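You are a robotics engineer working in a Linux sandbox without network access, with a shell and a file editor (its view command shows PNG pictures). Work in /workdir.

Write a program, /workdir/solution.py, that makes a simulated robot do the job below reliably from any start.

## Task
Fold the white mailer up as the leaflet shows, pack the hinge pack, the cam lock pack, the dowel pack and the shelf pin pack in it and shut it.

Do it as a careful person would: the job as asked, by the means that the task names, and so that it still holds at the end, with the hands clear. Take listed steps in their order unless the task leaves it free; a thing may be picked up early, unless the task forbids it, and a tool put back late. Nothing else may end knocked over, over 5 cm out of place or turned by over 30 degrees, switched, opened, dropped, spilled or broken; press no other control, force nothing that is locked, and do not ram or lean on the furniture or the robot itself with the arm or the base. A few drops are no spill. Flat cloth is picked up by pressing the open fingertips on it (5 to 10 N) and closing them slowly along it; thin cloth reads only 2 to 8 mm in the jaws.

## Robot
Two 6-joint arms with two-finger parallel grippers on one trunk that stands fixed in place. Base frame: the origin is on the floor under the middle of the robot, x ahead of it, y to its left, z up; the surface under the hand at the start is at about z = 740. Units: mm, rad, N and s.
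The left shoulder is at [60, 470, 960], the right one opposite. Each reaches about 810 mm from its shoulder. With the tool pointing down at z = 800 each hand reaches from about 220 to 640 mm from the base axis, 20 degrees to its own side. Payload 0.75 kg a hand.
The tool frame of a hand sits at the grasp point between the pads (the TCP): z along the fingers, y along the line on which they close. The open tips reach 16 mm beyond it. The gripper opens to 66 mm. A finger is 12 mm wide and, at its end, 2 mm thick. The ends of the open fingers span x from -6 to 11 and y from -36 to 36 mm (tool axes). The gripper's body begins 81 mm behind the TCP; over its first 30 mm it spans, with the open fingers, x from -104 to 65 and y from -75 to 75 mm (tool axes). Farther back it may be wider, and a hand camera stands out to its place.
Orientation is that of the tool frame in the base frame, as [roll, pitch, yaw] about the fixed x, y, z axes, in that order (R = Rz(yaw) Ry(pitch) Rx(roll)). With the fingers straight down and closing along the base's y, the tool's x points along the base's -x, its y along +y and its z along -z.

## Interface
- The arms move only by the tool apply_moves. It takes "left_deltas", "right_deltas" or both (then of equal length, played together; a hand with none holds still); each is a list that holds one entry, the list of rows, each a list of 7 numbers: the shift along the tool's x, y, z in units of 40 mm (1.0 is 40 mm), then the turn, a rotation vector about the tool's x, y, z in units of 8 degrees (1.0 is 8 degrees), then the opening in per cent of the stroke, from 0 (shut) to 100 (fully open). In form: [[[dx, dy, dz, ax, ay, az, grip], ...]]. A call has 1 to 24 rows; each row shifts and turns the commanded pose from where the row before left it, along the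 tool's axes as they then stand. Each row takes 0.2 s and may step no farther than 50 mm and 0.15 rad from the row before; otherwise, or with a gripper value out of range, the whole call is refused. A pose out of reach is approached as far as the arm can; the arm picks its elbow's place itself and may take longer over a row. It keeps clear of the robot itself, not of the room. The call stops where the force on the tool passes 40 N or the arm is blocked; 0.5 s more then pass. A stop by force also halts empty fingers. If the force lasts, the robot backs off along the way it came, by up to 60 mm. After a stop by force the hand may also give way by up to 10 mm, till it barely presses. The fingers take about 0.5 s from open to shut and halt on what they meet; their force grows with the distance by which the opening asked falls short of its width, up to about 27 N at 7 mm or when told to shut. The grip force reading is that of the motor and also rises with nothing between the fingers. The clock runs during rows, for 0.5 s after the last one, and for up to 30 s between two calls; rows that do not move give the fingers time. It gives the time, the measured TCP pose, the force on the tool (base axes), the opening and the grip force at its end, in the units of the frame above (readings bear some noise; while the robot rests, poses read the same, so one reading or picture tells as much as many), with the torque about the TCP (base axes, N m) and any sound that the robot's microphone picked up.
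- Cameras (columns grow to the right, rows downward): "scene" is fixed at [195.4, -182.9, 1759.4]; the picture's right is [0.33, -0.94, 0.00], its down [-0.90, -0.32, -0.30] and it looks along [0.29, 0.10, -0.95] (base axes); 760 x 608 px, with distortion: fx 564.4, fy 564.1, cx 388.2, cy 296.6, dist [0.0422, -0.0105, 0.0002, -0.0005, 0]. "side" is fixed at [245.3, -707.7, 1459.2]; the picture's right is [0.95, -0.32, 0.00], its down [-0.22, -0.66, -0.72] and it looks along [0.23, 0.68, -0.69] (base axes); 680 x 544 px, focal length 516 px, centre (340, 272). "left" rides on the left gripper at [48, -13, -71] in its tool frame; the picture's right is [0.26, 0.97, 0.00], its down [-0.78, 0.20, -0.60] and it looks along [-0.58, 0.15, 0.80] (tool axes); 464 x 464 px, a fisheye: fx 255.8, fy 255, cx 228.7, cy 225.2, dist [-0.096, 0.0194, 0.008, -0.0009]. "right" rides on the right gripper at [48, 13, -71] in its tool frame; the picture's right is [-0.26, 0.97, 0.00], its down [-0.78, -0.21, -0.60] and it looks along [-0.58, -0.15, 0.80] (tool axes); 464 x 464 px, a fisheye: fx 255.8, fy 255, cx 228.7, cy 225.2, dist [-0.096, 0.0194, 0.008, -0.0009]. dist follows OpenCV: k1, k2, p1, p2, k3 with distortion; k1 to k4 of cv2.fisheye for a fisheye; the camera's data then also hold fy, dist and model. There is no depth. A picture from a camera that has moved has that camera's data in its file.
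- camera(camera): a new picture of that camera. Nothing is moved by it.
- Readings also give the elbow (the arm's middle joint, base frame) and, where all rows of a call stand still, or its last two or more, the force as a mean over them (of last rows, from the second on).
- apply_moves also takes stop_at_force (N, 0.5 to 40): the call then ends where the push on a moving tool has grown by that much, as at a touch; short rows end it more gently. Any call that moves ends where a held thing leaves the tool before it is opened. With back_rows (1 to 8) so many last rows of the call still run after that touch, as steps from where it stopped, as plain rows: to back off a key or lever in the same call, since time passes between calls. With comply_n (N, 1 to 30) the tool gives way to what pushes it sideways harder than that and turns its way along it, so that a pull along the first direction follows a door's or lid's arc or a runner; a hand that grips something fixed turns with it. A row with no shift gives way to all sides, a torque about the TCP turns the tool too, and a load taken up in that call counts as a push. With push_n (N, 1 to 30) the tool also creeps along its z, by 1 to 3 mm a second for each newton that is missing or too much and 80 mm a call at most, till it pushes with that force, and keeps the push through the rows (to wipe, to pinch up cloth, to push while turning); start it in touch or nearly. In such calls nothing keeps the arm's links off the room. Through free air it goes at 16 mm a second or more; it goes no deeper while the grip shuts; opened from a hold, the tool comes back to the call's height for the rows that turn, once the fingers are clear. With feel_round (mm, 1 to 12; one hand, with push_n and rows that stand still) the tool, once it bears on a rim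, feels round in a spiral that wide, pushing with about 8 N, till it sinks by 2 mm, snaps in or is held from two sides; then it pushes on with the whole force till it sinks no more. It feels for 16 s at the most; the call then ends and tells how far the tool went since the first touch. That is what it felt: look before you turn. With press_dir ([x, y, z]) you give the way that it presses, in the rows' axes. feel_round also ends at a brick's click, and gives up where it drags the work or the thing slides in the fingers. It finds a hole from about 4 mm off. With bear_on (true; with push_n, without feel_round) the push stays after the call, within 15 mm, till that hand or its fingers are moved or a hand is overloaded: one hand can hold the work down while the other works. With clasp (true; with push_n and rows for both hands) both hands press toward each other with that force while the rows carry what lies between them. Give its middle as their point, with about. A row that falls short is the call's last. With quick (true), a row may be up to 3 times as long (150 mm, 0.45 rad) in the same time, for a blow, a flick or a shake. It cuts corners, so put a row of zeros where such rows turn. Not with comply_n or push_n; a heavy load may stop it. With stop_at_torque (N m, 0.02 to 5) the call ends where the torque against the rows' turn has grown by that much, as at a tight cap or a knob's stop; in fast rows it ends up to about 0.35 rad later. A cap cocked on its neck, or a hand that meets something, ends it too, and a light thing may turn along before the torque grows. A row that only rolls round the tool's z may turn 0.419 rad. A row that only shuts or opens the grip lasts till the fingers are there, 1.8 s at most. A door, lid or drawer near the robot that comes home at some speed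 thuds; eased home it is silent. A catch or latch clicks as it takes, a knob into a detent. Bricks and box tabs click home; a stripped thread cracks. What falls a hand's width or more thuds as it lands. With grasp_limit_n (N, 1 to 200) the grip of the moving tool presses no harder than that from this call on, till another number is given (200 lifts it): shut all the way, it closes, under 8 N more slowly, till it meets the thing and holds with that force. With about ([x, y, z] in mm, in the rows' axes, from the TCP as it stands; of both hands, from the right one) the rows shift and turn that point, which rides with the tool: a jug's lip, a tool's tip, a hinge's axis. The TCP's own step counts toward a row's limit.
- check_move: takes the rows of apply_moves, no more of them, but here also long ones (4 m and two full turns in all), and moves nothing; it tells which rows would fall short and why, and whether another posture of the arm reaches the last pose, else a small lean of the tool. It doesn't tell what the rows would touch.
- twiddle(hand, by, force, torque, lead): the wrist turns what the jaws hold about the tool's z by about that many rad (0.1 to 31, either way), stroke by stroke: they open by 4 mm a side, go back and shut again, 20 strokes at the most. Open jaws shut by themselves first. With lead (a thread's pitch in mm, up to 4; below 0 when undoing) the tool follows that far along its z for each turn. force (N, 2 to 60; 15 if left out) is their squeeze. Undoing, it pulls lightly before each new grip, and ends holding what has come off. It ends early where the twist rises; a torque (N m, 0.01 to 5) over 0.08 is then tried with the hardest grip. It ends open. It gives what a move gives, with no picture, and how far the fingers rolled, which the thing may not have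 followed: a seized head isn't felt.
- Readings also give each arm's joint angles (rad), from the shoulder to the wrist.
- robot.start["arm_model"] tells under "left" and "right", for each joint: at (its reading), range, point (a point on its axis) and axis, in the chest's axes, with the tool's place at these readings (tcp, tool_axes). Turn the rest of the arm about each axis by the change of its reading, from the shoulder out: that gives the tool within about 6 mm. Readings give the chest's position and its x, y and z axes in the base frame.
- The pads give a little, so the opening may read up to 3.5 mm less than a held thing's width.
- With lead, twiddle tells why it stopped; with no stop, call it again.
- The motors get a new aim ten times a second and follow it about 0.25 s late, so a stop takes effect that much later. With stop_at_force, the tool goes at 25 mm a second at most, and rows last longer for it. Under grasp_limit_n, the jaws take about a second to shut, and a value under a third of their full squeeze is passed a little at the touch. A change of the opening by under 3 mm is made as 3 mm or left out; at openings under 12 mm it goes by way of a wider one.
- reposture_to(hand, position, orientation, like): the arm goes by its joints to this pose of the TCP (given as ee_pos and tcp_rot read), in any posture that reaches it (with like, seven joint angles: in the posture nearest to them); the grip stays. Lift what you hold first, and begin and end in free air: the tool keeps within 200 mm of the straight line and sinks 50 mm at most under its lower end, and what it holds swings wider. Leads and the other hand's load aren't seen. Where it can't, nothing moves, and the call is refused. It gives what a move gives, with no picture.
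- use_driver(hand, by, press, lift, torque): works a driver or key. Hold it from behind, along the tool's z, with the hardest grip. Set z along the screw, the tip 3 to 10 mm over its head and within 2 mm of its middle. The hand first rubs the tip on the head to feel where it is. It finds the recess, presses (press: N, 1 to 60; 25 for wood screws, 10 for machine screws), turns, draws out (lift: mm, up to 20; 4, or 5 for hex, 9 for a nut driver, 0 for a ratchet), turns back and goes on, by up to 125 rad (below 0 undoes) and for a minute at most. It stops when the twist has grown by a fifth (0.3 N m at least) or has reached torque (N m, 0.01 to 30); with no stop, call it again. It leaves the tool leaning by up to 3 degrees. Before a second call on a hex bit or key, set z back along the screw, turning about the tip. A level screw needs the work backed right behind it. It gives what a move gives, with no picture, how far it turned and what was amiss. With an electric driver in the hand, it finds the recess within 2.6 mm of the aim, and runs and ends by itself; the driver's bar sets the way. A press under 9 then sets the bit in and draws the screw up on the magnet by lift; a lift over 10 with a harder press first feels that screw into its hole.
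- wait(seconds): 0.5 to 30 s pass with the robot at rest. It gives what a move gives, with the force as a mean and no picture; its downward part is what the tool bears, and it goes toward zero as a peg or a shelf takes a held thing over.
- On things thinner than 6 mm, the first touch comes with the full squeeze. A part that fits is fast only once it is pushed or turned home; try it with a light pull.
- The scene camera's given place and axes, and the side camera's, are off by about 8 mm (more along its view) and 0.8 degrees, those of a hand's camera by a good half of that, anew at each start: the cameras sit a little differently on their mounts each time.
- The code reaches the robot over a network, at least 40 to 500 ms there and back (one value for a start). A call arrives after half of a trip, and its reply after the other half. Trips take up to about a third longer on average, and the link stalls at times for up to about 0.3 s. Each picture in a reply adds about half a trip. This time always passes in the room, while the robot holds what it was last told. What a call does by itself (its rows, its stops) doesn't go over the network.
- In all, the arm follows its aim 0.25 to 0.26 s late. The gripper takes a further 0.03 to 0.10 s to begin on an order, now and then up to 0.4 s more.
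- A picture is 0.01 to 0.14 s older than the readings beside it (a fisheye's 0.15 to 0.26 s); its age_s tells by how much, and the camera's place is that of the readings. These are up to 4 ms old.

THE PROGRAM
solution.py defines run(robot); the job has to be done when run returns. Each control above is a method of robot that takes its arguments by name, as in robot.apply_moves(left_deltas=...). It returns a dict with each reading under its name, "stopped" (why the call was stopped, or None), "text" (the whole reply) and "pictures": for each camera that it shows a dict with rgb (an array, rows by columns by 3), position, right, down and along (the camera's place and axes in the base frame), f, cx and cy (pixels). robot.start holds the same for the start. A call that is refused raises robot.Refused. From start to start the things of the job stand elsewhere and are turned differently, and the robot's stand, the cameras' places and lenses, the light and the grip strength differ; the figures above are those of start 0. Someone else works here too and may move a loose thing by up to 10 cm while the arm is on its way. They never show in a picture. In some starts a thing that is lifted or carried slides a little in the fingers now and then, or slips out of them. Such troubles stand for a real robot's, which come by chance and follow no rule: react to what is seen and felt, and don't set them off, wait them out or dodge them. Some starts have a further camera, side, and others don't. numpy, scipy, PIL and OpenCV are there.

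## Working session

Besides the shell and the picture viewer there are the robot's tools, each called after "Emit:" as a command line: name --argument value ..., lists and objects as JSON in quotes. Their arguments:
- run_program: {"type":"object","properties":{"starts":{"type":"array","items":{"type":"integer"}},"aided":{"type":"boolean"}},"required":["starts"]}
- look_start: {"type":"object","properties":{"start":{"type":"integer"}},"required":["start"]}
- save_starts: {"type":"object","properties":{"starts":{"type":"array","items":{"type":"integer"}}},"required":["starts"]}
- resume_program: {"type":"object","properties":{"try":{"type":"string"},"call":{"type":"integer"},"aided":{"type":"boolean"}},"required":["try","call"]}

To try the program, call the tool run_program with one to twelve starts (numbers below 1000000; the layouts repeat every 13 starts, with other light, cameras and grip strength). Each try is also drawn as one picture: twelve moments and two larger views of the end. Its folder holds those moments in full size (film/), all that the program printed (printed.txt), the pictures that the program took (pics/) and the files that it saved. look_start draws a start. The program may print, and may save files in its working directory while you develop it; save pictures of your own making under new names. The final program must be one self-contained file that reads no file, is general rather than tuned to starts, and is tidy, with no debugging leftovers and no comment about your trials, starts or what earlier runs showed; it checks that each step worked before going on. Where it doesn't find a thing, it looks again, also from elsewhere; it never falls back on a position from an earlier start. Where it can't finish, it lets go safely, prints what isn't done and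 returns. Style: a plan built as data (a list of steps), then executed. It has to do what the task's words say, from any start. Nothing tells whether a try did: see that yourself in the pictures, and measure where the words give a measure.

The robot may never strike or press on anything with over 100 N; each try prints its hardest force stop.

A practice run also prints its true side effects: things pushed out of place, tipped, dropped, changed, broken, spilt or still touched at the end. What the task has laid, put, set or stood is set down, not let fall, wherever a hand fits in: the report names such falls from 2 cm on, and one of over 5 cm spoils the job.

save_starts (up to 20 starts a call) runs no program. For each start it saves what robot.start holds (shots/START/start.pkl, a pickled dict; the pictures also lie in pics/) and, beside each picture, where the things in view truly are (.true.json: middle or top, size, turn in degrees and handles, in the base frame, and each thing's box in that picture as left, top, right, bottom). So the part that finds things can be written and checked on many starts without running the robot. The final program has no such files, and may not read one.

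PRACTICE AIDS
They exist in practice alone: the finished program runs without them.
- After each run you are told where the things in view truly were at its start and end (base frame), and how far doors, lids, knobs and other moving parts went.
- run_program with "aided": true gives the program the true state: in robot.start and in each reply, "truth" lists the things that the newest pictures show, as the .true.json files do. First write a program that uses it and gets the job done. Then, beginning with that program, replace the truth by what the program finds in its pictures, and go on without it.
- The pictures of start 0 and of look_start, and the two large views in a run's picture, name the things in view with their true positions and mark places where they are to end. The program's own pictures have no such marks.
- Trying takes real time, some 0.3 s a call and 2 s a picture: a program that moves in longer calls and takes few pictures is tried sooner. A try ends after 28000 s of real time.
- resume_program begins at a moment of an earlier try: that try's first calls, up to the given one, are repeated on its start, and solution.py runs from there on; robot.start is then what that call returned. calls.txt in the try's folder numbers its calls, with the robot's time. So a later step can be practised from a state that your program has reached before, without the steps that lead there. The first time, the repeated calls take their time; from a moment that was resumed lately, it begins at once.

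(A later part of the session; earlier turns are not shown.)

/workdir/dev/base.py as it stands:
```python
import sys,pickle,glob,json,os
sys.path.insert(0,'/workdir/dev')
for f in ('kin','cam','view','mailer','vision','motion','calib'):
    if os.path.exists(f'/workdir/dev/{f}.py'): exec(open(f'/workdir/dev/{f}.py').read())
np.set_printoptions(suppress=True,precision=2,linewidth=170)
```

```bash
cd /workdir/dev; cat steps.py
```

```text
# ---------------------------------------------------------------- folding
OTHER = {'left': 'right', 'right': 'left'}
CHISEL = np.array([(x, y, 0) for x in (-5.0, 5.0) for y in (0.0, 2.0)])
END = {'front': -1.0, 'back': 1.0}
OUT, BACK = np.array([1.0, 0, 0]), np.array([0, 1.0, 0])


def leaning(degrees, toward):
    """The direction from the finger ends to the wrist, so far from upright."""
    a = np.radians(degrees)
    return np.cos(a) * UP + np.sin(a) * unit(toward)


class Side:
    """The mailer as one hand sees it: x outward on that hand's side, y toward the lid, z above the table."""

    def __init__(self, mailer, hand):
        self.hand, self.origin = hand, np.array([mailer.x, mailer.y, TABLE])
        self.axes = rz(mailer.yaw) @ np.diag([SIDE[hand], 1.0, 1.0])

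    def way(self, point, wrist, camera, grip=0.0, finger=None, pace=30.0, press=None, force=0.0):
        """Brings the finger ends, or the end of the finger on one side, to a point. With press, it is the
        corner that leads in that direction, and the hand pushes that way with the force."""
        R = aimed(-self.axes @ np.asarray(wrist, float), self.axes @ np.asarray(camera, float))
        p, push = self.origin + self.axes @ np.asarray(point, float), np.zeros(3)
        signs = (1, -1) if finger is None else (np.sign(R[:, 1] @ self.axes @ np.asarray(finger, float)),)
        if finger is not None:
            p = p - R[:, 1] * signs[0] * grip / 2
        if press is not None:
            direction = self.axes @ unit(press)
            p = p - direction * max(np.max(CHISEL * [1, s, 1] @ R.T @ direction) for s in signs)
            push = force * direction
        return Way(p, R, grip, pace, push)

    def spatula(self, point, elevation, heading, pace=10.0, press=None, force=0.0):
        """The lower finger of the open hand, held flat."""
        wrist = leaning(90 - elevation, rz(np.radians(heading)) @ OUT)
        return self.way(point, wrist, np.cross(wrist, UP), 60.0, -UP, pace, press, force)


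def on_panel(panel, folds, x, y, face=-1.0):
    """A point on a panel's outer (-1) or inner (1) face as a hand's side sees it, and the direction into the card."""
    shape = Mailer(0, 0, 0, folds)
    return shape.at((x, y, face * CARD / 2), panel) - TABLE * UP, shape.along(UP, panel)


def backed(way, distance, pace=30.0):
    """The same pose, drawn back along the fingers."""
    return Way(way.p - distance * way.R[:, 2], way.R, way.grip, pace)


def lifted(way, height, pace=30.0):
    return Way(way.p + height * UP, way.R, way.grip, pace)


class Job:
    def __init__(self, body, mailer):
        self.body, self.mailer, self.packs = body, mailer, {}

    def side(self, hand):
        return Side(self.mailer, hand)

    def go(self, tag='', squeeze=None, **ways):
        done = self.body.move(squeeze, **ways)
        trace(self, tag, list(ways))
        return done

    def ready(self, hand):
        return self.side(hand).way((250, -30, 150), leaning(15, OUT), (0.3, -1, 0), pace=40)

    def here(self, hand):
        arm = self.body.arms[hand]
        return arm.tip(arm.aim)

    def toward(self, hand, way):
        """The way to a pose; a wrist that has far to turn does so beside the mailer."""
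        arm = self.body.arms[hand]
        if np.max(np.abs(arm.joints(way.p, way.R) - arm.aim)[3:]) < 1.3:
            return [way]
        return self.away(hand, self.here(hand))[:1] + [way._replace(p=self.ready(hand).p, pace=40), way]

    def travel(self, hand, way):
        """The way to a pose above the table, over everything that stands on it."""
        now = self.here(hand)
        if np.linalg.norm(now.p - way.p) < 40 and np.linalg.norm(rlog(now.R.T @ way.R)) < 0.6:
            return [way]
        return [lifted(now, max(TABLE + 120 - now.p[2], 0)), lifted(way, max(TABLE + 120 - way.p[2], 0), 40), way]

    def away(self, hand, way):
        ready = self.ready(hand)
        return [ready._replace(R=way.R), ready]

    def hold(self, hand, point, wrist, camera=-BACK, force=20.0, above=10.0, grip=0.0, level=CARD):
        """Pins the card to the table with the shut fingers."""
        on = self.side(hand).way((*point, level), wrist, camera, grip, pace=5, press=-UP)
        now = self.here(hand)
        way_in = self.toward(hand, backed(on, 120, 40))
        if self.body.arms[hand].push.any():
            way_in = [now, backed(now, 10, 10), lifted(backed(now, 10), 50), lifted(on, 60)]
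        self.go('hold', **{hand: way_in + [lifted(on, above), on, on._replace(push=-UP * force / 2), on._replace(push=-UP * force)]})

    def dwell(self, seconds):
        self.body.note(self.body.robot.wait(seconds=seconds))

    def let_go(self, hand):
        on = self.here(hand)
        self.go('let go', **{hand: [on, backed(on, 10, 10), backed(on, 120)] + self.away(hand, on)})


def slide_blank(job, goal):
    """Drags the flat blank along the table under the fingers of both hands."""
    start, ways = job.mailer, {}
    count = int(max(np.hypot(goal.x - start.x, goal.y - start.y), 150 * abs(goal.yaw - start.yaw)) / 8) + 1
    poses = [Mailer(*((1 - u) * np.array([start.x, start.y, start.yaw]) + u * np.array([goal.x, goal.y, goal.yaw])))
             for u in np.linspace(0, 1, count + 1)]
    for hand in HANDS:
        R = aimed((0.18, 0.2 * SIDE[hand], -1), (-1, 0, 0))
        points = np.array([pose.at((140 * SIDE[hand], -10, CARD / 2 + 1)) for pose in poses])
        drag = np.gradient(points, axis=0)
        drag *= 1.6 / np.linalg.norm(drag, axis=1, keepdims=True)
        path = [Way(p, R, 0.0, 20.0, pull - 3 * UP) for p, pull in zip(points, drag)]
        ways[hand] = [lifted(path[0], 100, 40), lifted(path[0], 10), lifted(path[0], 0, 5), path[0]._replace(push=-3 * UP), *path, path[-1], path[-1]]
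    job.go('over', **{hand: path[:2] for hand, path in ways.items()})
    job.go('slide', **{hand: path[2:] for hand, path in ways.items()})
    job.go('off', **{hand: [lifted(path[-1], 0), lifted(path[-1], 10, 10), lifted(path[-1], 100), parked(hand)] for hand, path in ways.items()})
    job.mailer = goal


def catch_ear(job, hand, wall):
    """Bends a flat ear up so that it keeps a gap beneath it: one finger presses on the wall beside it, the
    other closes on its cut edge just above the table, and the hand tilts about the first."""
    hover, end = 0.6, END[wall]

    def way(degrees, width=66.0, grip=66.0, push=0.0, pace=8.0):
        return side.way((85, 79 * end, CARD), leaning(-degrees, OUT) - 0.1 * (1 + end) * BACK, -BACK, width, -OUT, pace, -UP, push)._replace(grip=grip)

    for _ in range(5):
        side, level = job.side(hand), np.degrees((hover - CARD) / 66)
        job.go('over', **{hand: [lifted(way(level), 60, 40), lifted(way(level), 8), way(level, pace=4), way(level, push=7), way(level, push=14)]})
        if job.body.reply[hand + '_torque'] @ np.cross(side.axes @ OUT, UP) > 0:
            hover += 0.8
            job.go('off', **{hand: [way(level), lifted(way(level), 8)]})
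            continue
        job.go('shut', 6, **{hand: [way(level, 62, 52, 14), *[way(level, 59, 52, 14)] * 4]})
        width = job.body.reply[hand + '_opening']
        job.go('tilt', **{hand: [way(8, width, 52, 14, 6), way(32, width - 1, 50, 14, 12)]})
        job.go('open', 200, **{hand: [way(32, width, 58, 4), way(32, 66, 66)] + [way(32), lifted(way(16), 25, 20), lifted(way(0), 60)]})
        if fold_of(job, '%s %s ear' % (hand, wall)) > 8:
            return
        hover -= 0.6
    raise Unfinished('an ear could not be lifted off the table')


def raise_front(job, hand='left'):
    catch_ear(job, hand, 'front')
    side = job.side(hand)
    job.go('aside', **{hand: [job.ready(hand)._replace(grip=56.0)]})
    job.hold(OTHER[hand], (104, -20), leaning(25, OUT), force=15)
    job.go('under', **{hand: [side.spatula((x, -101.6, z), 35, 10, pace) for x, z, pace in (
        (175, 50, 35), (158, 9, 15), (150, 5, 6), (130, 4, 6), (76, 4, 7))]})
    job.hold(OTHER[hand], (-40, -32), leaning(30, (1, 0.5, 0)), above=25)

    def sweep(angle, pace, force):
        point, normal = on_panel('front', {'front': angle}, 76, -103.6)
        return side.spatula(point, 35, 10, pace, normal, force)

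    job.go('front up', **{hand: [sweep(a, 8, 6) for a in (15, 30, 45, 60, 75, 88, 94, 94)]})
    job.go('front ease', **{hand: [sweep(75, 12, 3), sweep(55, 12, 0), sweep(40, 12, 0), backed(sweep(40, 12, 0), 90, 20), job.ready(hand)]})
    job.let_go(OTHER[hand])
    job.mailer = job.mailer.folded({'front': 55})


def straighten_ear(job, hand):
    """One finger holds the front wall upright while the other bends its ear back."""
    side = job.side(hand)

    def fork(y, turn, pace=8):
        across = rz(np.radians(turn)) @ OUT
        return side.way((66, y, 39), UP, np.cross(across, UP), 66.0, -across, pace)

    job.go('astride', **{hand: [lifted(fork(-108, 42), 60, 40), fork(-108, 42, 12)]})
    job.go('twist', **{hand: [fork(-85, 36), fork(-68, 16), fork(-67, -4, 12)]})
    job.dwell(4)
    look(job, 'side')
    job.go('untwist', **{hand: [fork(-68, 16, 16), fork(-85, 30, 12), fork(-104, 36, 12), lifted(fork(-104, 36), 50)]})


def set_front(job, hand='left', upto=140):
    """Bends the front wall so far over that it springs back to upright."""
    side, wrist = job.side(hand), leaning(25, OUT)
    job.hold(OTHER[hand], (35, 24), leaning(28, OUT), -OUT, 22)
    straighten_ear(job, hand)

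    def over(angle, force, pace=8):
        point, normal = on_panel('front', {'front': angle}, 28, -56.6 - 47)
        return side.way(point, wrist, -OUT, pace=pace, press=normal, force=force)

    before = side.way((28, -114, 34), wrist, -OUT, pace=12)
    job.go('before', **{hand: [lifted(before, 50), before]})
    job.go('front over', **{hand: [side.way((28, -68, 42), wrist, -OUT, pace=8, press=BACK, force=5), over(105, 7), over(120, 7)]})
    job.go('front over', **{hand: [over(130, 7), over(upto, 7)]})
    job.dwell(12)
    look(job, 'side')
    job.go('front ease', **{hand: [over(a, 0, 12) for a in (120, 100, 80)] + [backed(over(80, 0), 60), job.ready(hand)]})
    job.let_go(OTHER[hand])
    job.mailer = job.mailer.folded({'front': 83})


def front_grip(side, pivot=56.6, tilt=0.0, grip=0.0, pace=10.0, rise=0.0, x=24.0, wall=86.0, force=0.0):
    """The jaws round the upright front wall, with the mailer tilted up about a line across it."""
    turn, line = rx(-np.radians(tilt)), pivot * BACK
    point = on_panel('front', {'front': wall}, x, -56.6 - 36, 0.0)[0] + rise * UP
    way = side.way(line + turn @ (point - line), turn @ leaning(90 - wall, -BACK), -OUT, grip, None, pace)
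    return way._replace(push=-force * UP)


def lift_front(job, hand, pivot, degrees, goal=None, x=24.0):
    """Lifts the mailer by its front wall, so that a finger can get under its flaps. Gives the way down again."""
    side = job.side(hand)
    around = front_grip(side, grip=44.0, pace=12, x=x)
    job.go('around', **{hand: job.toward(hand, lifted(around, 70, 40)) + [around]})
    pinch = [around._replace(grip=20.0)] * 2 + [around._replace(grip=0.0)] * 3
    if goal is not None:
        job.mailer = Mailer(*goal, job.mailer.folds)
        side = job.side(hand)
    arc = [front_grip(side, pivot, tilt, pace=12, x=x) for tilt in np.linspace(0, degrees, 4)[1:]]
    job.go('lift', **{hand: pinch + arc})
    return arc[-2::-1] + [front_grip(side, rise=8, x=x), front_grip(side, pace=3, x=x)]


def off_front(job, hand):
    on = job.here(hand)
    off = on._replace(grip=40.0)
    job.go('off front', **{hand: [on, on._replace(grip=14.0), off, off, lifted(off, 60, 20), job.ready(hand)]})


def shift_mailer(job, hand, goal):
    job.go('lower', **{hand: lift_front(job, hand, 56.6, 5, goal)})
    off_front(job, hand)


def raise_back(job, hand='right'):
    """Bends the back wall so far over that it springs back to upright."""
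    side, other = job.side(hand), OTHER[hand]
    way_down = lift_front(job, other, 277, 22)
    job.go('under', **{hand: [side.spatula((x, y, z), 33, 12, pace) for x, y, z, pace in (
        (140, 250, 70, 40), (105, 240, 6, 15), (62, 234, 4, 8))]})
    look(job, 'side')
    job.go('lower', **{other: way_down})
    off_front(job, other)
    job.hold(other, (0, -15), leaning(14, (1, -0.7, 0)), BACK, 26)

    def sweep(angle, pace, force):
        point, normal = on_panel('lid', {'back': angle, 'lid': 4.0 * force}, 60, np.interp(angle, (60, 120), (236, 216)))
        return side.spatula(point, np.interp(angle, (5, 60, 100, 140), (33, 15, 15, 30)),
                            np.interp(angle, (10, 80, 140), (12, 25, 10)), pace, normal, force)

    for part in ((10, 20, 30), (45, 60), (75, 86)):
        job.go('back up', **{hand: [sweep(a, 16, 2.2) for a in part]})
    job.go('back ease', **{hand: [sweep(a, 25, 0) for a in (75, 60, 45, 36)]})
    job.let_go(other)
    job.hold(other, (178, 5), leaning(27, OUT), -OUT, 20, grip=60.0)
    job.go('back over', **{hand: [sweep(a, 16, np.interp(a, (45, 90), (0, 2.4))) for a in (45, 60, 75, 90, 105, 120, 133, 145)]})
    job.dwell(12)
    job.go('back ease', **{hand: [sweep(a, 25, 0) for a in (135, 120, 105, 90, 76)] + [backed(sweep(76, 20, 0), 110, 30), job.ready(hand)]})
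    job.let_go(other)
    job.mailer = job.mailer.folded({'back': 83})


def hold_floor(job, hand, x=42.0, force=20.0):
    job.hold(hand, (x, -8), leaning(13, (1, -0.8, 0)), BACK, force)


def turn_ear(job, hand, wall):
    side, end, name = job.side(hand), END[wall], 'right %s ear' % wall
    angles = (-24, 10, 45, 75, 100, 132)
    headings = (0, -10, -15, -15, -8, -8) if wall == 'back' else (-8, -8, -4, 0, 3, 3)

    def behind(angle, force, pace=9):
        height, lean, heading, camera = (np.interp(angle, angles, values) for values in (
            (24, 24, 24, 24, 22, 15), (50, 50, 54, 54, 54, 54), headings, (225, 255, 255, 270, 270, 270)))
        point, normal = on_panel(name, {wall: 85, name: angle}, 95 + 40, end * (56.6 + height))
        return side.way(point, leaning(lean, rz(np.radians(heading)) @ OUT), rz(np.radians(camera)) @ OUT, pace=pace, press=normal, force=force)

    job.go('ear in', **{hand: job.toward(hand, backed(behind(-26, 0), 70, 40)) + [behind(-26, 0, 20)] + [behind(a, 2.4) for a in (0, 25, 50, 75, 100, 116, 132)]})
    job.dwell(6)
    look(job, hand)
    job.go('ear back', **{hand: [behind(a, 0, 16) for a in (110, 85, 60)] + [backed(behind(60, 0), 70)]})
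    job.mailer = job.mailer.folded({'%s %s ear' % (hand, wall): 76})


def turn_ears(job, hand):
    hold_floor(job, OTHER[hand], 25)
    for wall in ('back', 'front'):
        turn_ear(job, hand, wall)
    job.go('away', **{hand: [job.ready(hand)]})
    job.let_go(OTHER[hand])


def raise_side(job, hand):
    """Lifts a side flap off the table. The other hand is left holding the front wall upright."""
    side, other = job.side(hand), OTHER[hand]
    way_down = lift_front(job, other, 56.6, 10, x=52)
    job.go('under', **{hand: [side.spatula((x, -38, z), 33, 0, pace) for x, z, pace in ((260, 70, 40), (240, 5, 15), (200, 3, 8))]})
    job.go('lower', **{other: way_down + [front_grip(job.side(other), x=52, wall=91, force=force) for force in (0, 6, 12)]})

    def sweep(angle, pace, force):
        point, normal = on_panel('right outer', {'right outer': angle}, 200, -30)
        return side.spatula(point, 33, 0, pace, normal, force)

    job.go('side up', **{hand: [sweep(a, 12, 3) for a in (15, 30, 45, 60, 75, 92)]})
    job.dwell(4)
    job.go('side ease', **{hand: [sweep(a, 20, 0) for a in (75, 60, 40)] + [backed(sweep(40, 20, 0), 40, 20), job.ready(hand)]})
    job.mailer = job.mailer.folded({hand + ' outer': 46})


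def rolled(outer, apex):
    top = min(0.75 * apex, 86)
    return {'right outer': outer, 'right top': top, 'right inner': apex - top}


def push_lid(job, hand):
    def tip(y, z, pace):
        return job.side(hand).way((60, y, z), leaning(35, OUT), -BACK, pace=pace)

    job.go('lid', **{hand: [tip(110, 250, 30), tip(110, 200, 20), tip(75, 200, 10), tip(30, 200, 6)]})
    return [tip(90, 200, 10), tip(90, 260, 20), job.ready(hand)]


def roll_side(job, hand, first):
    """The inner finger takes the side flap over the ears and strokes it down till its tabs click home."""
    side, other = job.side(hand), OTHER[hand]

    def over(outer, apex, reach, lean, force, grip=None, stroke=0.0):
        folds = rolled(outer, apex)
        point, normal = on_panel('right inner', folds, 164.4 + reach, -8)
        along = Mailer(0, 0, 0, folds).along(OUT, 'right inner')
        grip = grip or (100.5 - point[0]) / np.cos(np.radians(lean))
        way = side.way(point, leaning(lean, OUT) - 0.2 * BACK, BACK, grip, -OUT, 6, normal, force)
        return way._replace(push=way.push + side.axes @ along * stroke)

    behind = over(26, 0, 40, 12, 0, 50)._replace(pace=20)
    job.go('behind', **{hand: job.toward(hand, lifted(behind, 70)) + [behind]})
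    job.go('roll', **{hand: [over(48, 0, 36, 14, 0, 50), over(70, 5, 32, 16, 1.5, 50), over(90, 15, 28, 18, 4, 50)]})
    job.go('roll', **{hand: [over(90, 40, 24, 18, 6, 50), over(90, 65, 22, 18, 7, 50, 1), over(90, 90, 24, 16, 7, 46, 3)]})
    off_front(job, other)
    if first:
        job.go('lid off', **{other: push_lid(job, other)})

    def astride(z, grip, width, force=0.0, lean=0.0):
        return side.way((100.5 - width / 2, -8, z), leaning(lean, OUT) - 0.2 * BACK, BACK, grip, pace=5)._replace(push=-force * UP)

    job.go('down', **{hand: [astride(46, 42, 42, 5, 8), astride(30, 42, 42, 4, 2), astride(18, 42, 42, 2), astride(13, 42, 42), astride(13, 42, 42)]})
    job.go('squeeze', **{hand: [astride(13, 34, 34), astride(13, 26, 26), astride(13, 0, 20), astride(13, 0, 14)] + [astride(13, 0, 10)] * 4})
    job.go('stroke', 7, **{hand: [astride(13, 0, 10)] * 2 + [astride(11, 0, 10, 5), astride(8, 0, 10, 9), astride(4, 0, 10, 9), astride(4, 0, 10, 9)]})
    job.go('open', 200, **{hand: [astride(6, 22, 16)] * 3 + [astride(7, 36, 22)] * 2})
    if 'click' not in job.body.heard:
        raise Unfinished('no click')
    job.body.heard = ''
    job.go('up', **{hand: [backed(astride(7, 36, 22), 80, 15)]})

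    def on_top(z, force=0.0, pace=5.0):
        return side.way((93.5, -8, z), leaning(14, -BACK), -OUT, pace=pace, press=-UP, force=force)

    job.go('press', **{hand: [on_top(100, pace=20), on_top(75, pace=20), on_top(63)] + [on_top(61.5, force) for force in (6, 12, 18, 22, 22)]})
    job.go('away', **{hand: [on_top(62), on_top(72), on_top(120, pace=30), job.ready(hand)]})
    job.mailer = job.mailer.folded({hand + ' outer': 90, hand + ' top': 90, hand + ' inner': 90, 'front': 88, 'back': 88})
```

```bash
cd /workdir/dev; cat carry.py; cat packs.py; cat dry.py; cat tmp/l0.py 2>/dev/null || cat ../tmp/l0.py; cat show.py
```

```text
# ---------------------------------------------------------------- handling the packs
PACK_LEAN, PACK_BITE = 20.0, 7.0
HAND_CORNERS = np.array([(-104, 0, -96), (65, 0, -76), (30, 77, -97), (30, -77, -97), (-30, 77, -97), (-30, -77, -97)])
LOOKOUTS = ((330.0, 470.0, 985.0), (460.0, 330.0, 960.0), (300.0, 260.0, 985.0))


def hand_for(pack):
    return 'left' if pack.y > 0 else 'right'


def search_packs(job, names):
    """Looks for packs on the table, with the fixed cameras and then from ever new places with the hands."""
    body, found = job.body, {}

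    def look(camera):
        view = body.look(camera)
        for name in names:
            pack = find_pack(view, name)
            if pack and (name not in found or pack.score > found[name].score):
                found[name] = pack
        return all(name in found and found[name].score > 0.55 for name in names)

    job.go('park', **{hand: [parked(hand)] for hand in HANDS})
    if not any(look(camera) for camera in body.fixed):
        for x, y, z in LOOKOUTS:
            job.go('lookout', **{hand: [Way(np.array([x, -y * SIDE[hand], z]), ry(-0.4) @ DOWN, 66.0, 40.0)] * 2 for hand in HANDS})
            if any(look(hand) for hand in HANDS):
                break
        job.go('park', **{hand: [parked(hand)] for hand in HANDS})
    job.packs.update(found)
    for name in names:
        if name not in found:
            raise Unfinished('the %s was not found' % name)


def pack_grip(name, pack, heading, lean):
    """The open jaws round a pack, with the hand camera toward one of its ends and the wrist leaning to the other.
    At the longest stretch they take it by its near end."""
    ahead = rz(heading) @ OUT
    point = np.array([pack.x, pack.y, TABLE + pack.level + PACK_BITE]) + (18.0 if lean < -40 else 0.0) * ahead
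    return Way(point, aimed(-leaning(lean, -ahead), ahead), min(PACKS[name][0][1] + 20, 66.0), 10.0)


def ease_of(arm, way):
    """How much room (about rad) a grip and the way down to it leave to the joints' stops and the robot's platform."""
    corners = way.p + HAND_CORNERS @ way.R.T
    platform = np.min(np.maximum(corners[:, 0] - 181, corners[:, 2] - 839)) / 100
    return min(arm.room(way.p, way.R), arm.room(way.p + 70 * UP, way.R), platform, 0.3)


def choose_grip(arm, name, pack, leans):
    """The first lean at which the pack is within easy reach, and the better of its two headings."""
    for lean in leans:
        ease, heading = max((ease_of(arm, pack_grip(name, pack, heading, lean)), heading) for heading in (pack.yaw, pack.yaw + np.pi))
        if ease > 0.05:
            return heading, lean
    return None


def take_pack(job, name, leans):
    """Looks at a pack from just above, grips and lifts it. Gives the hand, its heading and its lean, or None if that failed."""
    body = job.body
    for _ in range(4):
        pack = job.packs[name]
        hand = hand_for(pack)
        choice = choose_grip(body.arms[hand], name, pack, leans)
        if choice is None:
            return None
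        heading, lean = choice
        around = pack_grip(name, pack, heading, lean)
        above = lifted(around, 55, 15)
        job.go('above', **{hand: job.travel(hand, above) + [above] * 2})
        seen = find_pack(body.look(hand), name)
        if seen is None or seen.score < 0.5:
            search_packs(job, [name])
            continue
        job.packs[name], turn = seen, (seen.yaw - heading + np.pi / 2) % np.pi - np.pi / 2
        if np.hypot(seen.x - pack.x, seen.y - pack.y) > 15 or abs(turn) > 0.25:
            continue
        around = pack_grip(name, seen, heading + turn, lean)
        shut = around._replace(grip=0.0)
        job.go('grip', **{hand: [lifted(around, 30, 10), around, around] + [shut] * 4 + [lifted(shut, 12, 6)]})
        if holds(job, hand, name):
            return hand, heading + turn, lean
        job.go('off', **{hand: [around, around, above]})
    return None


def holds(job, hand, name):
    return -5 < job.body.reply[hand + '_opening'] - PACKS[name][0][1] < 3


def set_down(job, hand, name, goal, way_there, way_back):
    """Carries the held pack to its place and lets it go there. Tells whether it was held all the way."""
    shut, free = goal._replace(grip=0.0), goal._replace(grip=PACKS[name][0][1] + 9)
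    job.go('carry', **{hand: [way._replace(grip=0.0) for way in way_there] + [lifted(shut, 8, 10)]})
    kept = holds(job, hand, name)
    if kept:
        job.go('down', **{hand: [lifted(shut, 0, 3), shut._replace(push=-3 * UP), shut._replace(push=-3 * UP)]})
        job.go('release', **{hand: [free] * 3 + [way._replace(grip=free.grip) for way in way_back]})
    return kept


def in_the_way(name, pack):
    """Whether a pack lies where the blank or the hands pass low over the table."""
    length, width, _ = PACKS[name][0]
    rim = np.array([(u * length / 2, v * width / 2, 0) for u in (-1, 0, 1) for v in (-1, 1)]) @ rz(pack.yaw).T
    x, y = pack.x + rim[:, 0], np.abs(pack.y + rim[:, 1])
    return bool(np.any((x < 635) & (y < 292) | (np.abs(x - 335) < 50) & (y < 378)))


def free_spot(job, hand, name, heading, lean):
    """The nearest place that is out of the way and where the pack is easy to take again."""
    pack, arm = job.packs[name], job.body.arms[hand]
    others = [other for key, other in job.packs.items() if key != name]
    spots = [Pack(x, -y * SIDE[hand], heading + turn) for x in range(280, 581, 20) for y in range(320, 481, 20)
             for turn in np.radians(np.arange(-90, 91, 30))]
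    for spot in sorted(spots, key=lambda s: np.hypot(s.x - pack.x, s.y - pack.y) + 30 * abs(s.yaw - heading)):
        if (not any(in_the_way(name, spot._replace(x=spot.x + dx, y=spot.y + 10 * SIDE[hand])) for dx in (-8, 8))
                and all(np.hypot(spot.x - other.x, spot.y - other.y) > 105 for other in others)
                and ease_of(arm, pack_grip(name, spot, spot.yaw, lean)) > 0.15
                and max(ease_of(arm, pack_grip(name, spot, spot.yaw + turn, PACK_LEAN)) for turn in (0, np.pi)) > 0.25):
            return spot
    raise Unfinished('there is no free place for the %s' % name)


def set_aside(job, name):
    """Moves a pack that is in the way or hard to reach to a better place on the table."""
    for _ in range(4):
        pack = job.packs[name]
        if not in_the_way(name, pack) and choose_grip(job.body.arms[hand_for(pack)], name, pack, [PACK_LEAN]):
            return
        taken = take_pack(job, name, [5, PACK_LEAN, -15, 35, -30, -45])
        if taken:
            hand, heading, lean = taken
            spot = free_spot(job, hand, name, heading, lean)
            goal = pack_grip(name, spot, spot.yaw, lean)
            if set_down(job, hand, name, goal, [lifted(job.here(hand), 20, 10), lifted(goal, 32, 20)], [lifted(goal, 55, 15)]):
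                job.packs[name] = spot
                continue
        search_packs(job, [name])
    raise Unfinished('the %s could not be set aside' % name)


def stow_pack(job, name, below=None):
    taken = take_pack(job, name, [PACK_LEAN])
    hand = taken[0]
    side, x, level = job.side(hand), 50 - PACKS[below or name][0][1] / 2, CARD + (PACKS[below][0][2] if below else 0)

    def way(x, y, z, pace):
        return side.way((x, y, z), leaning(PACK_LEAN, -BACK), BACK, pace=pace)

    into = [way(200, -22, 92, 15), way(x, -22, 92, 20), way(x, -8, 68, 10)]
    set_down(job, hand, name, way(x, 3, level + PACK_BITE, 10), [lifted(job.here(hand), 35, 12), way(230, -22, 54, 25)] + into, into[:0:-1])
    return hand
# ---------------------------------------------------------------- finding the packs
# name: length, width and height, and how the carton's colour (log red/green, log green/blue) differs from the table's.
PACKS = {'hinge pack': ((76.0, 45.0, 22.0), (-0.42, -0.49)), 'dowel pack': ((68.0, 38.0, 18.0), (0.09, 0.5)),
         'cam lock pack': ((64.0, 40.0, 18.0), (0.54, -0.03)), 'shelf pin pack': ((55.0, 36.0, 17.0), (-0.47, 0.18))}
WORKTOP = (170.0, 760.0), (-620.0, 620.0)
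Pack = namedtuple('Pack', 'x y yaw level score', defaults=(0.0, 1.0))


def pack_images(view, name):
    """How much each pixel has of the carton's colour, and how much of its label's white."""
    log = np.log(cv2.GaussianBlur(view.rgb.astype(np.float32), (0, 0), 0.7) + 12)
    chroma, light = -np.diff(log, axis=2), log[..., 2]
    table = (np.linalg.norm(chroma - (0.12, 0.15), axis=2) < 0.14) & (log[..., 0] > np.log(80))
    if table.mean() < 0.01:
        table[:] = True
    colour = np.array(PACKS[name][1], np.float32)
    offset = chroma - np.median(chroma[table], 0)
    share = offset @ colour / (colour @ colour) - 0.8 * np.abs(offset @ (colour[::-1] * (1, -1))) / (colour @ colour)
    floor = 0.36 if colour.sum() < -0.5 else 0.12
    tint = np.clip((share - floor) / 0.45, 0, 1).astype(np.float32)
    return tint, np.clip((light - np.median(light[table])) / 0.45, 0, 1) * (1 - tint)


def pack_scores(view, images, name, poses, level):
    """How well a carton with a white label, at each of these poses, explains the picture."""
    length, width, height = PACKS[name][0]
    along = np.linspace(-0.85, 0.85, 7)
    normals = np.repeat([(1.0, 0), (-1, 0), (0, 1), (0, -1)], len(along), 0)
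    edge = (normals + np.abs(normals[:, ::-1]) * np.tile(along, 4)[:, None]) * (length / 2, width / 2)
    turn = np.exp(1j * poses[:, 2:])
    edge, normals = (poses[:, :1] + 1j * poses[:, 1:2]) + turn * (edge @ (1, 1j)), turn * (normals @ (1, 1j))
    facing = ((view.p[0] + 1j * view.p[1] - edge) / normals).real > 0

    def seen(image, outward, rise):
        flat = edge + outward * normals
        points = np.stack([flat.real, flat.imag, np.broadcast_to(TABLE + level + rise * height, flat.shape)], -1)
        return pixels_at(image, view.project(points)).mean(1)

    tint, white = images
    return (0.5 * seen(tint, -1.6, 1.0) + 0.5 * seen(tint, -1.0, 1 - 0.75 * facing) - 0.8 * seen(tint, 3.0, 1.0 - facing)
            + 0.3 * seen(white, -5.5, 1.0) - 0.4 * seen(tint, -5.5, 1.0) - 0.2 * seen(white, 3.0, 1.0 - facing))


def find_pack(view, name, levels=(0.0,)):
    """The best match for a pack in a picture, lying at one of these heights above the table, or None."""
    images = pack_images(view, name)
    count, _, stats, middles = cv2.connectedComponentsWithStats(cv2.dilate((images[0] > 0.4).astype(np.uint8), np.ones((5, 5))))
    best = None
    for k in 1 + np.argsort(-stats[1:, cv2.CC_STAT_AREA])[:8]:
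        for level in levels:
            x, y, _ = view.on_plane(middles[k:k + 1], TABLE + level + 12)[0]
            if not (WORKTOP[0][0] < x < WORKTOP[0][1] and WORKTOP[1][0] < y < WORKTOP[1][1]):
                continue
            pose = np.array([x, y, 0.0])
            for step, turn, counts in ((4.0, 12.0, (6, 6, 7)), (1.5, 4.0, (3, 3, 3)), (0.5, 1.0, (2, 2, 3))):
                grid = np.stack(np.meshgrid(*[np.arange(-n, n + 1) for n in counts]), -1).reshape(-1, 3)
                poses = pose + grid * (step, step, np.radians(turn))
                scores = pack_scores(view, images, name, poses, level)
                pose = poses[np.argmax(scores)]
            if best is None or scores.max() > best.score:
                best = Pack(*pose, level, scores.max())
    return best if best and best.score > 0.3 else None
exec(open('/workdir/dev/base.py').read())
for f in ('track','packs','steps','carry','lid'):
    if os.path.exists(f'/workdir/dev/{f}.py'): exec(open(f'/workdir/dev/{f}.py').read())
def _box(x,y,z,n=4): return np.stack(np.meshgrid(np.linspace(*x,n),np.linspace(*y,n+1),np.linspace(*z,3)),-1).reshape(-1,3)
BODY=np.vstack([_box((-30,30),(-77,77),(-105,-81),5),_box((-104,-55),(-23,23),(-130,-82)),_box((30,65),(-28,28),(-100,-60)),_box((-30,30),(-30,30),(-200,-105))])
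def fingers(g):
    out=[]
    for z in np.linspace(16,-81,14):
        x0=np.interp(-z,(-16,53,81),(-2.3,-26,-28)); x1=np.interp(-z,(-16,39,52,81),(8,20,27,28)); y0=np.interp(-z,(-16,0,55),(0,0,7)); y1=np.interp(-z,(-16,39,81),(2,25,35))
        out+=[(x,s*(g/2+y),z) for x in (x0,(x0+x1)/2,x1) for y in (y0,y1) for s in (1,-1)]
    return np.array(out)
def hand_points(arm,q,g):
    p,R=arm.tool(q); P,_,_,_=chain(arm.hand,q)
    return p+fingers(g)@R.T,p+BODY@R.T,np.linspace(P[3],P[2],8)
def panel_gap(M,pts):
    best=(1e9,"")
    for n,(par,_,_,c) in PANELS.items():
        if M.frame(n)[1][2,2]>0.999 and abs(M.frame(n)[0][2]-741.4)<0.5: continue
        p,R=M.frame(n); l=(pts-p)@R; poly=np.array(c,np.float32); near=np.abs(l[:,2])<40
        for u in l[near]:
            d=np.hypot(max(0,-cv2.pointPolygonTest(poly,(float(u[0]),float(u[1])),True)),u[2])
            if d<best[0]: best=(d,n)
    return best
class DryBody(Body):
    def __init__(s):
        S=pickle.load(open('/workdir/shots/4/start.pkl','rb')); s.arms={h:Arm(h,S) for h in HANDS}; s.log=[]; s.reply=S; s.fixed={}; s.heard=''
        for h,a in s.arms.items(): a.aim=a.reading=a.joints(*parked(h)[:2]); a.command=fk(h,a.aim)
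    def play(s,tracks,**k):
        n=max(map(len,tracks.values()))
        for i in range(n):
            step=0
            for h,t in tracks.items():
                a=s.arms[h]; q,g,pu=t[min(i,len(t)-1)]; step=max(step,np.abs(q-a.aim).max()); a.aim=a.reading=q; a.grip=g; a.push=pu
            s.log.append(({h:(a.aim,a.grip) for h,a in s.arms.items()},step))
        return True
    def settle(s,*a,**k): pass
ROWS=[0]
_track=Arm.track
def track(self,ways):
    for w in ways:
        if self.room(w.p,w.R)<0: print('   UNREACHABLE',self.hand,w.p.round(),self.joints(w.p,w.R))
    return _track(self,ways)
Arm.track=track
def trace(job,tag,hands):
    b=job.body; room=tab=plat=hh=1e9; mg=(1e9,''); fg=(1e9,''); st=0; jr=0
    for state,step in b.log:
        pts={h:hand_points(b.arms[h],*state[h]) for h in HANDS}; st=max(st,step)
        for h in hands:
            q=state[h][0]; m=np.minimum(q-Q_LOW,Q_HIGH-q); m[4]=min(m[4],q[4])
            if m.min()<room: room,jr=m.min(),m.argmin()
            F,B,A=pts[h]; tab=min(tab,B[:,2].min()-740,A[:,2].min()-785); al=np.vstack([F,B])
            plat=min(plat,np.max([al[:,0]-180,al[:,2]-840],0).min(),np.max([A[:,0]-180,A[:,2]-840],0).min()-45)
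            mg=min(mg,panel_gap(job.mailer,B)); fg=min(fg,panel_gap(job.mailer,F))
        L,R=(np.vstack(pts[h][:2]) for h in HANDS); hh=min(hh,np.linalg.norm(L[:,None]-R[None],axis=2).min())
    ROWS[0]+=len(b.log)
    print('%-12s %s rows %3d room %.2f(j%d) step %.2f table %3.0f plat %3.0f hands %3.0f body %s fingers %s'%(tag,'+'.join(h[0] for h in hands),len(b.log),room,jr,st,tab,plat,hh,
          '%.0f %s'%mg if mg[0]<30 else '-','%.0f %s'%fg if fg[0]<12 else '-')); b.log=[]
def look(*a): pass
def gaps(M,pts,names):
    out={}
    for n in names:
        best=99; p,R=M.frame(n); l=(pts-p)@R; poly=np.array(PANELS[n][3],float); a=poly; e=np.roll(poly,-1,0)-poly
        u=l[:,None,:2]-a; t=np.clip((u*e).sum(2)/(e*e).sum(1),0,1); d=np.linalg.norm(u-t[...,None]*e,axis=2).min(1)
        cr=e[:,0]*u[...,1]-e[:,1]*u[...,0]
        y0=a[:,1]; y1=y0+e[:,1]; ins=(((y0>l[:,1:2])!=(y1>l[:,1:2]))&(l[:,0:1]<a[:,0]+(l[:,1:2]-y0)*e[:,0]/np.where(e[:,1]==0,1e-9,e[:,1]))).sum(1)%2==1
        out[n]=np.hypot(np.where(ins,0,d),l[:,2]).min()-1.4
    return out
def judge(arm,way,M,names,skip=12):
    q=arm.joints(way.p,way.R); F,B,A=hand_points(arm,q,way.grip); F=F[(F-way.p)@way.R[:,2]<-skip]
    f,b=gaps(M,F,names),gaps(M,B,names); kf,kb=min(f,key=f.get),min(b,key=b.get)
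    return dict(room=arm.room(way.p,way.R),q=q,tab=min(B[:,2].min(),F[:,2].min()+8)-740,f=f[kf],kf=kf,b=b[kb],kb=kb)
def js(j): return 'room %.2f q%s tab %.0f fing %.0f %s body %.0f %s'%(j['room'],j['q'][3:].round(1),j['tab'],j['f'],j['kf'],j['b'],j['kb'])
from scipy.optimize import minimize
def dense(g,s,skip):
    out=[]
    for z in np.arange(16-skip,-81,-3.):
        x0=np.interp(-z,(-16,53,81),(-2.3,-26,-28)); x1=np.interp(-z,(-16,39,52,81),(8,20,27,28)); y0=np.interp(-z,(-16,0,55),(0,0,7)); y1=np.interp(-z,(-16,39,81),(2,25,35))
        out+=[(x,s*(g/2+y),z) for x in np.linspace(x0,x1,5) for y in (y0,y1)]
    return np.array(out)
B2=np.vstack([_box((-30,30),(-77,77),(-105,-81),14),_box((-104,-55),(-23,23),(-130,-82),6),_box((30,65),(-28,28),(-100,-60),6),_box((-30,30),(-30,30),(-200,-105))])
def clear(arm,w,M,names=None,skip=12):
    names=names or [n for n in PANELS if M.frame(n)[1][2,2]<0.999 or abs(M.frame(n)[0][2]-741.4)>0.5]
    p=w.p-w.R@TIP; F=p+np.vstack([dense(w.grip,1,skip),dense(w.grip,-1,skip)])@w.R.T; B=p+B2@w.R.T; q=arm.joints(w.p,w.R); A=hand_points(arm,q,0)[2]
    f,b=gaps(M,F,names),gaps(M,B,names); kf,kb=min(f,key=f.get),min(b,key=b.get); al=np.vstack([F,B])
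    return dict(fing=f[kf],body=b[kb],tab=min(B[:,2].min()-743,A[:,2].min()-785),room=40*arm.room(w.p,w.R),
                plat=min(np.max([al[:,0]-180,al[:,2]-840],0).min(),np.max([A[:,0]-180,A[:,2]-840],0).min()-45)),kf+'/'+kb+' q%s'%q.round(1)
def tune(arm,cases,x,steps,want=None,keep=0.005,extra=None,skip=12):
    """cases: list of (label, mailer, x -> way)"""
    want={**dict(fing=8,body=18,tab=16,room=14,plat=18),**(want or {})}; x=np.array(x,float)
    for label,M,fn in cases:
        x0=x.copy()
        def cost(x):
            d=clear(arm,fn(x),M,skip=skip)[0]; return sum(max(0,want[k]-v)**2 for k,v in d.items())+keep*np.sum(((x-x0)*6/np.array(steps))**2)+(extra(x) if extra else 0)
        x=minimize(cost,x,method='Nelder-Mead',options=dict(maxfev=160,initial_simplex=np.vstack([x,x+np.diag(steps)]))).x
        d,s=clear(arm,fn(x),M,skip=skip); print(label,x.round(),{k:round(v) for k,v in d.items()},s)
def ckpt(*a,**k): pass
SPY=[0]
def fold_of(*a): return 14
exec(open('/workdir/dev/dry.py').read())
TRAY={'front':90,'back':89,'lid':7,**{h+k:90 for h in HANDS for k in (' outer',' top',' inner',' front ear',' back ear')}}
M=Mailer(372,0,np.radians(-90),TRAY); b=DryBody(); side=Side(M,'right'); arm=b.arms['right']; ls=Side(M,'left'); larm=b.arms['left']
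def head(d): return rz(np.radians(d))@OUT
def pts(w): 
    p=w.p-w.R@TIP; return p+np.vstack([dense(w.grip,1,0)[::5],dense(w.grip,-1,0)[::5],B2[::2]])@w.R.T
def hh(a,b): return np.linalg.norm(pts(a)[:,None]-pts(b)[None],axis=2).min()
def show(label,arm,w,M,skip=12,other=None,without=()):
    d,s=clear(arm,w,M,[n for n in PANELS if n not in without and n!='bottom'],skip=skip); print(label,{k:round(v) for k,v in d.items()},s,'' if other is None else 'hands %.0f'%hh(w,other))
# usage: show.py run [first last] [w] -> tmp/s.png ; fixed cameras are cropped round the mailer
import sys,glob,pickle
exec(open('/workdir/dev/base.py').read())
P=pickle.load(open(glob.glob(f'/workdir/runs/{sys.argv[1]}*/pics.pkl')[0],'rb'))
a=int(sys.argv[2]) if len(sys.argv)>2 else 0; b=int(sys.argv[3]) if len(sys.argv)>3 else 10**6
P=[p for p in P if a<=p['n']<=b]; w=int(sys.argv[4]) if len(sys.argv)>4 else 400
def crop(p):
    im=p['pic']['rgb']
    if p['cam'] in HANDS: return im
    u,v=View(p['pic']).project(np.array([370,0,800.])); h=130
    return cv2.getRectSubPix(im,(2*h,2*h),(float(u),float(v)))
sheet([crop(p) for p in P],min(len(P),max(1,1600//w)),'/workdir/tmp/s.png',w,['%d %s %s'%(p['n'],p['tag'],p['cam']) for p in P]); print(len(P))
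```

```bash
cd /workdir; cat runs/058_start0/printed.txt | cut -c1-330; ls runs/058_start0 runs/058_start0/film
```

```text
346 hold front | r [ 36.1 -54.8  38.5] e[1.1 0.5 1.1] F[-0.2 -0.8 16.1] o2  M[378.0, 3.0, 741.0] -86.0 t0 bw=89 fw=90 liw=89 lwt=90 lid=6 rbe=90 riw=90 rlw=84 row=90 rwt=90
347 wing in | l [-123.1   76.2  128.8] e[0.1 0.7 0.4] F[-1.8 -5.4  2.7] o0  M[378.0, 3.0, 741.0] -86.0 t0 bw=89 fw=90 lbe=90 llw=29 lwt=90 rbe=90 riw=90 rlw=84 row=90 rwt=90
348 wing | l [-116.9    6.5  116.3] e[ 1.9 -6.6 -0.9] F[-0.6  4.2 -4.1] o0  M[378.0, 3.0, 741.0] -86.0 t0 fw=91 lbe=90 liw=89 llw=55 low=90 lwt=90 rbe=90 riw=90 row=90 rwt=90
349 wing | l [-67.9  18.7 128.3] e[0.8 2.9 4.1] F[-3.4 -1.8 -3.8] o0  M[378.0, 3.0, 741.0] -86.0 t0 fw=91 liw=89 llw=123 low=90 lwt=90 lid=4 riw=90 row=90 rwt=90 tf=60
350 wing | l [-50.8  48.3 128.7] e[-2.1  6.6  1.7] F[-3.3 -3.8  2.1] o0  M[378.0, 2.0, 741.0] -86.0 t0 fw=91 lbe=90 llw=167 lwt=90 rbe=90 riw=90 row=90 rwt=90 tf=60
354 wing back | l [-171.2    6.7  147.4] e[0.3 1.2 1.8] F[ 1.9  3.6 -2.7] o0  M[378.0, 2.0, 741.0] -86.0 t0 bw=89 fw=91 llw=99 lwt=90 lid=5 rbe=90 riw=90 rlw=84 row=90 rwt=90
355 away | l [-248.7  -29.   152.7] e[1.3 1.  2.7] F[1.  5.  0.2] o0  M[378.0, 2.0, 741.0] -86.0 t0 bw=89 fw=91 liw=89 lwt=90 lid=5 rbe=90 riw=90 rlw=84 row=90 rwt=90
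357 duck out | r [250.9 -28.9 150.2] e[0.9 1.1 0.2] F[ 1.2 -4.  -0.4] o0  M[378.0, 2.0, 741.0] -86.0 t0 liw=89 llw=99 low=90 lwt=90 rbe=90 riw=90 rlw=84 row=90 rwt=90 tf=60
CKPT wings 358
359 hold | l [-98.4  -9.2  60.9] e[-2.9  0.8 -2.4] F[ 1.3  2.  24.8] o0  M[378.0, 2.0, 742.0] -86.0 t0 bw=89 fw=91 liw=89 llw=99 low=90 lwt=90 lid=5 rlw=84 rwt=90 tf=60
360 behind | r [ 15.3  33.3 148.2] e[ 0.3  0.1 -6.2] F[-8.7  8.7 -0.4] o66  M[378.0, 2.0, 742.0] -86.0 t0 bw=89 fw=91 liw=89 llw=99 low=90 lwt=90 lid=5 rlw=84 rwt=90 tf=60
361 lid | r [ 14.9  -5.9 142. ] e[-0.1 -3.1 -6. ] F[-5.4  7.9 -1.1] o66  M[378.0, 2.0, 741.0] -86.0 t0 bw=91 fw=91 liw=89 llw=99 low=90 lwt=90 lid=20 rlw=84 rwt=90 tf=60
362 lid | r [ 15.2 -15.3 136.6] e[ 0.2 -0.6 -5.2] F[-5.2  7.4 -0.3] o66  M[378.0, 2.0, 741.0] -86.0 t0 bw=91 fw=91 liw=89 llw=99 low=90 lwt=90 lid=26 rlw=84 rwt=90 tf=60
363 lid | r [ 16.3 -23.1 132. ] e[ 1.3  2.5 -1.3] F[-6.2  7.7  1.3] o66  M[375.0, 2.0, 741.0] -87.0 t0 bw=91 fw=91 liw=89 llw=99 low=90 lwt=90 lid=30 rlw=84 rwt=90 tf=60
366 lid | r [ 17.1 -26.5 128.8] e[ 2.1 10.   6.4] F[-5.1  8.9  4.5] o66  M[373.0, 1.0, 741.0] -89.0 t0 bw=91 fw=91 liw=89 llw=99 low=90 lwt=90 lid=30 rlw=84 rwt=90 tf=60
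367 lid | r [ 15.6 -42.3 113.6] e[0.6 3.5 3.7] F[-1.9  5.   5.4] o66  M[373.0, 1.0, 741.0] -89.0 t0 fw=91 liw=89 llw=99 low=90 lwt=90 lid=44 rfe=90 rlw=88 rwt=91 tf=58
370 tuck | r [ 16.7 -29.4 130.4] e[ 1.7  7.4 13.9] F[ 7.5 -3.9 14.4] o65  M[373.0, 1.0, 741.0] -89.0 t0 bw=91 fw=91 liw=89 llw=99 low=90 lwt=90 lid=33 rlw=86 rwt=90 tf=60
372 tuck | r [ 16.7 -25.3 118.7] e[ 1.7  8.7 11.6] F[-1.1  4.3  9.5] o57  M[372.0, 1.0, 741.0] -89.0 t0 fw=91 liw=89 llw=99 low=90 lwt=90 lid=34 riw=90 rlw=86 rwt=90 tf=83
375 tuck | r [ 14.9 -26.1 104.6] e[-0.1  2.3  3.7] F[-4.5  3.7  3.2] o51  M[372.0, 1.0, 741.0] -89.0 t0 fw=91 liw=89 llw=99 low=90 lwt=90 lid=42 rfe=90 rlw=87 rwt=90 tf=98
377 tuck | r [ 14.7 -30.3  96.6] e[-0.3  3.   6.4] F[0.7 0.2 9.1] o51  M[372.0, 1.0, 741.0] -89.0 t0 fw=91 liw=89 llw=99 low=90 lwt=90 lid=48 riw=90 rlw=88 rwt=90 tf=98
379 tuck | r [ 14.5 -34.7  89.4] e[-0.5  2.7  8.7] F[ 2.6 -1.1 11.3] o52  M[372.0, 1.0, 741.0] -89.0 t0 fw=91 liw=89 llw=99 low=90 lwt=90 lid=53 riw=90 rlw=88 rwt=90 tf=95
382 down | r [ 13.6 -49.6  89. ] e[-1.4 -0.9  9. ] F[ 4.3 -4.6 12.2] o66  M[373.0, 2.0, 741.0] -89.0 t0 fw=91 liw=89 llw=99 low=90 lwt=90 lid=61 riw=90 rlw=88 rwt=90 tf=56
384 down | r [ 12.5 -45.   97.6] e[-2.5 11.2 26.9] F[ 14.7 -10.   28.4] o67  M[373.0, 2.0, 741.0] -88.0 t0 fw=91 liw=89 llw=99 low=90 lwt=90 lid=62 rfe=90 rlw=88 rwt=90 tf=50
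   [386] ['stopped in row 5 (right hand): the held thing left the tool; the commanded pose is now the measured one']
386 down | r [ 13.1 -72.5  58. ] e[0. 0. 0.] F[ 2.3 -0.6  3. ] o50  M[379.0, 4.0, 741.0] -86.0 t0 fw=91 liw=90 llw=99 low=90 lwt=90 lid=90 rfe=90 rlw=89 rwt=90 tf=-12
388 down | r [ 12.8 -72.   58.7] e[ -2.2 -13.7   1.6] F[ 8.4 -9.6 20.8] o50  M[379.0, 4.0, 741.0] -86.0 t0 fw=91 liw=90 llw=99 low=90 lwt=90 lid=91 rfe=90 rlw=89 rwt=90 tf=-14
391 off | r [ 16.1 -58.1 112.1] e[ 1.1  0.2 -5. ] F[-0.1  0.1 -2.3] o50  M[385.0, 5.0, 741.0] -84.0 t0 fw=91 liw=90 llw=99 low=90 lwt=90 lid=61 rfe=90 rlw=88 rwt=90 tf=3
393 away | r [249.4 -28.7 151.1] e[-0.6  1.3  1.1] F[ 0.6 -2.9  1.7] o2  M[394.0, -266.0, 741.0] -157.0 t0 bw=91 fw=91 llw=99 lwt=89 lid=54 rfe=90 riw=90 rlw=88 rwt=90 tf=-67
394 let go | l [-250.2  -28.7  150. ] e[-0.2  1.3 -0. ] F[-1.6 -0.4 -3.2] o0  M[394.0, -266.0, 741.0] -157.0 t0 bw=91 fw=91 llw=99 lwt=89 lid=54 rfe=90 riw=90 rlw=88 rwt=90 tf=-68
shut M[391.0, -293.0, 741.0] -143.0 t0 bw=90 fw=91 llw=99 lid=43 rbe=90 rfe=90 riw=90 rlw=87 row=90 rwt=90 tf=-21
   [398] ["right hand out of reach, approached as far as the arm can: row 6 (row 6: the arm would meet the robot's body; short by 13.0 mm and 0.052 rad)"]
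CKPT shut 398
runs/058_start0:
calls.txt
ck_shut.pkl
ck_wings.pkl
film
film.png
pics
pics.pkl
printed.txt
solution.py

runs/058_start0/film:
00_1101s.png
01_1160s.png
02_1160s.png
03_1227s.png
04_1289s.png
05_1289s.png
06_1303s.png
07_1303s.png
08_1306s.png
09_1370s.png
10_1370s.png
11_1372s.png
```

```bash
cd /workdir; ls; ls tmp | head -80; python3 dev/show.py 058 355 392 400
```

```text
dev
pics
runs
shots
solution.py
start0
tmp
a.png
b.png
blank.png
cal4.pkl
cal9.pkl
d1.py
d2.py
d3.py
d4.py
hand.py
k1.py
k2.py
k3.py
kp.py
l0.py
l1.py
l2.py
l3.py
lay.py
leaf.png
o1.py
o2.py
o3.py
p1.py
s.png
sag.py
sag2.py
steps_old1.py
steps_old2.py
t1.py
t2.py
t3.py
t4.py
t5.py
t6.py
15
```

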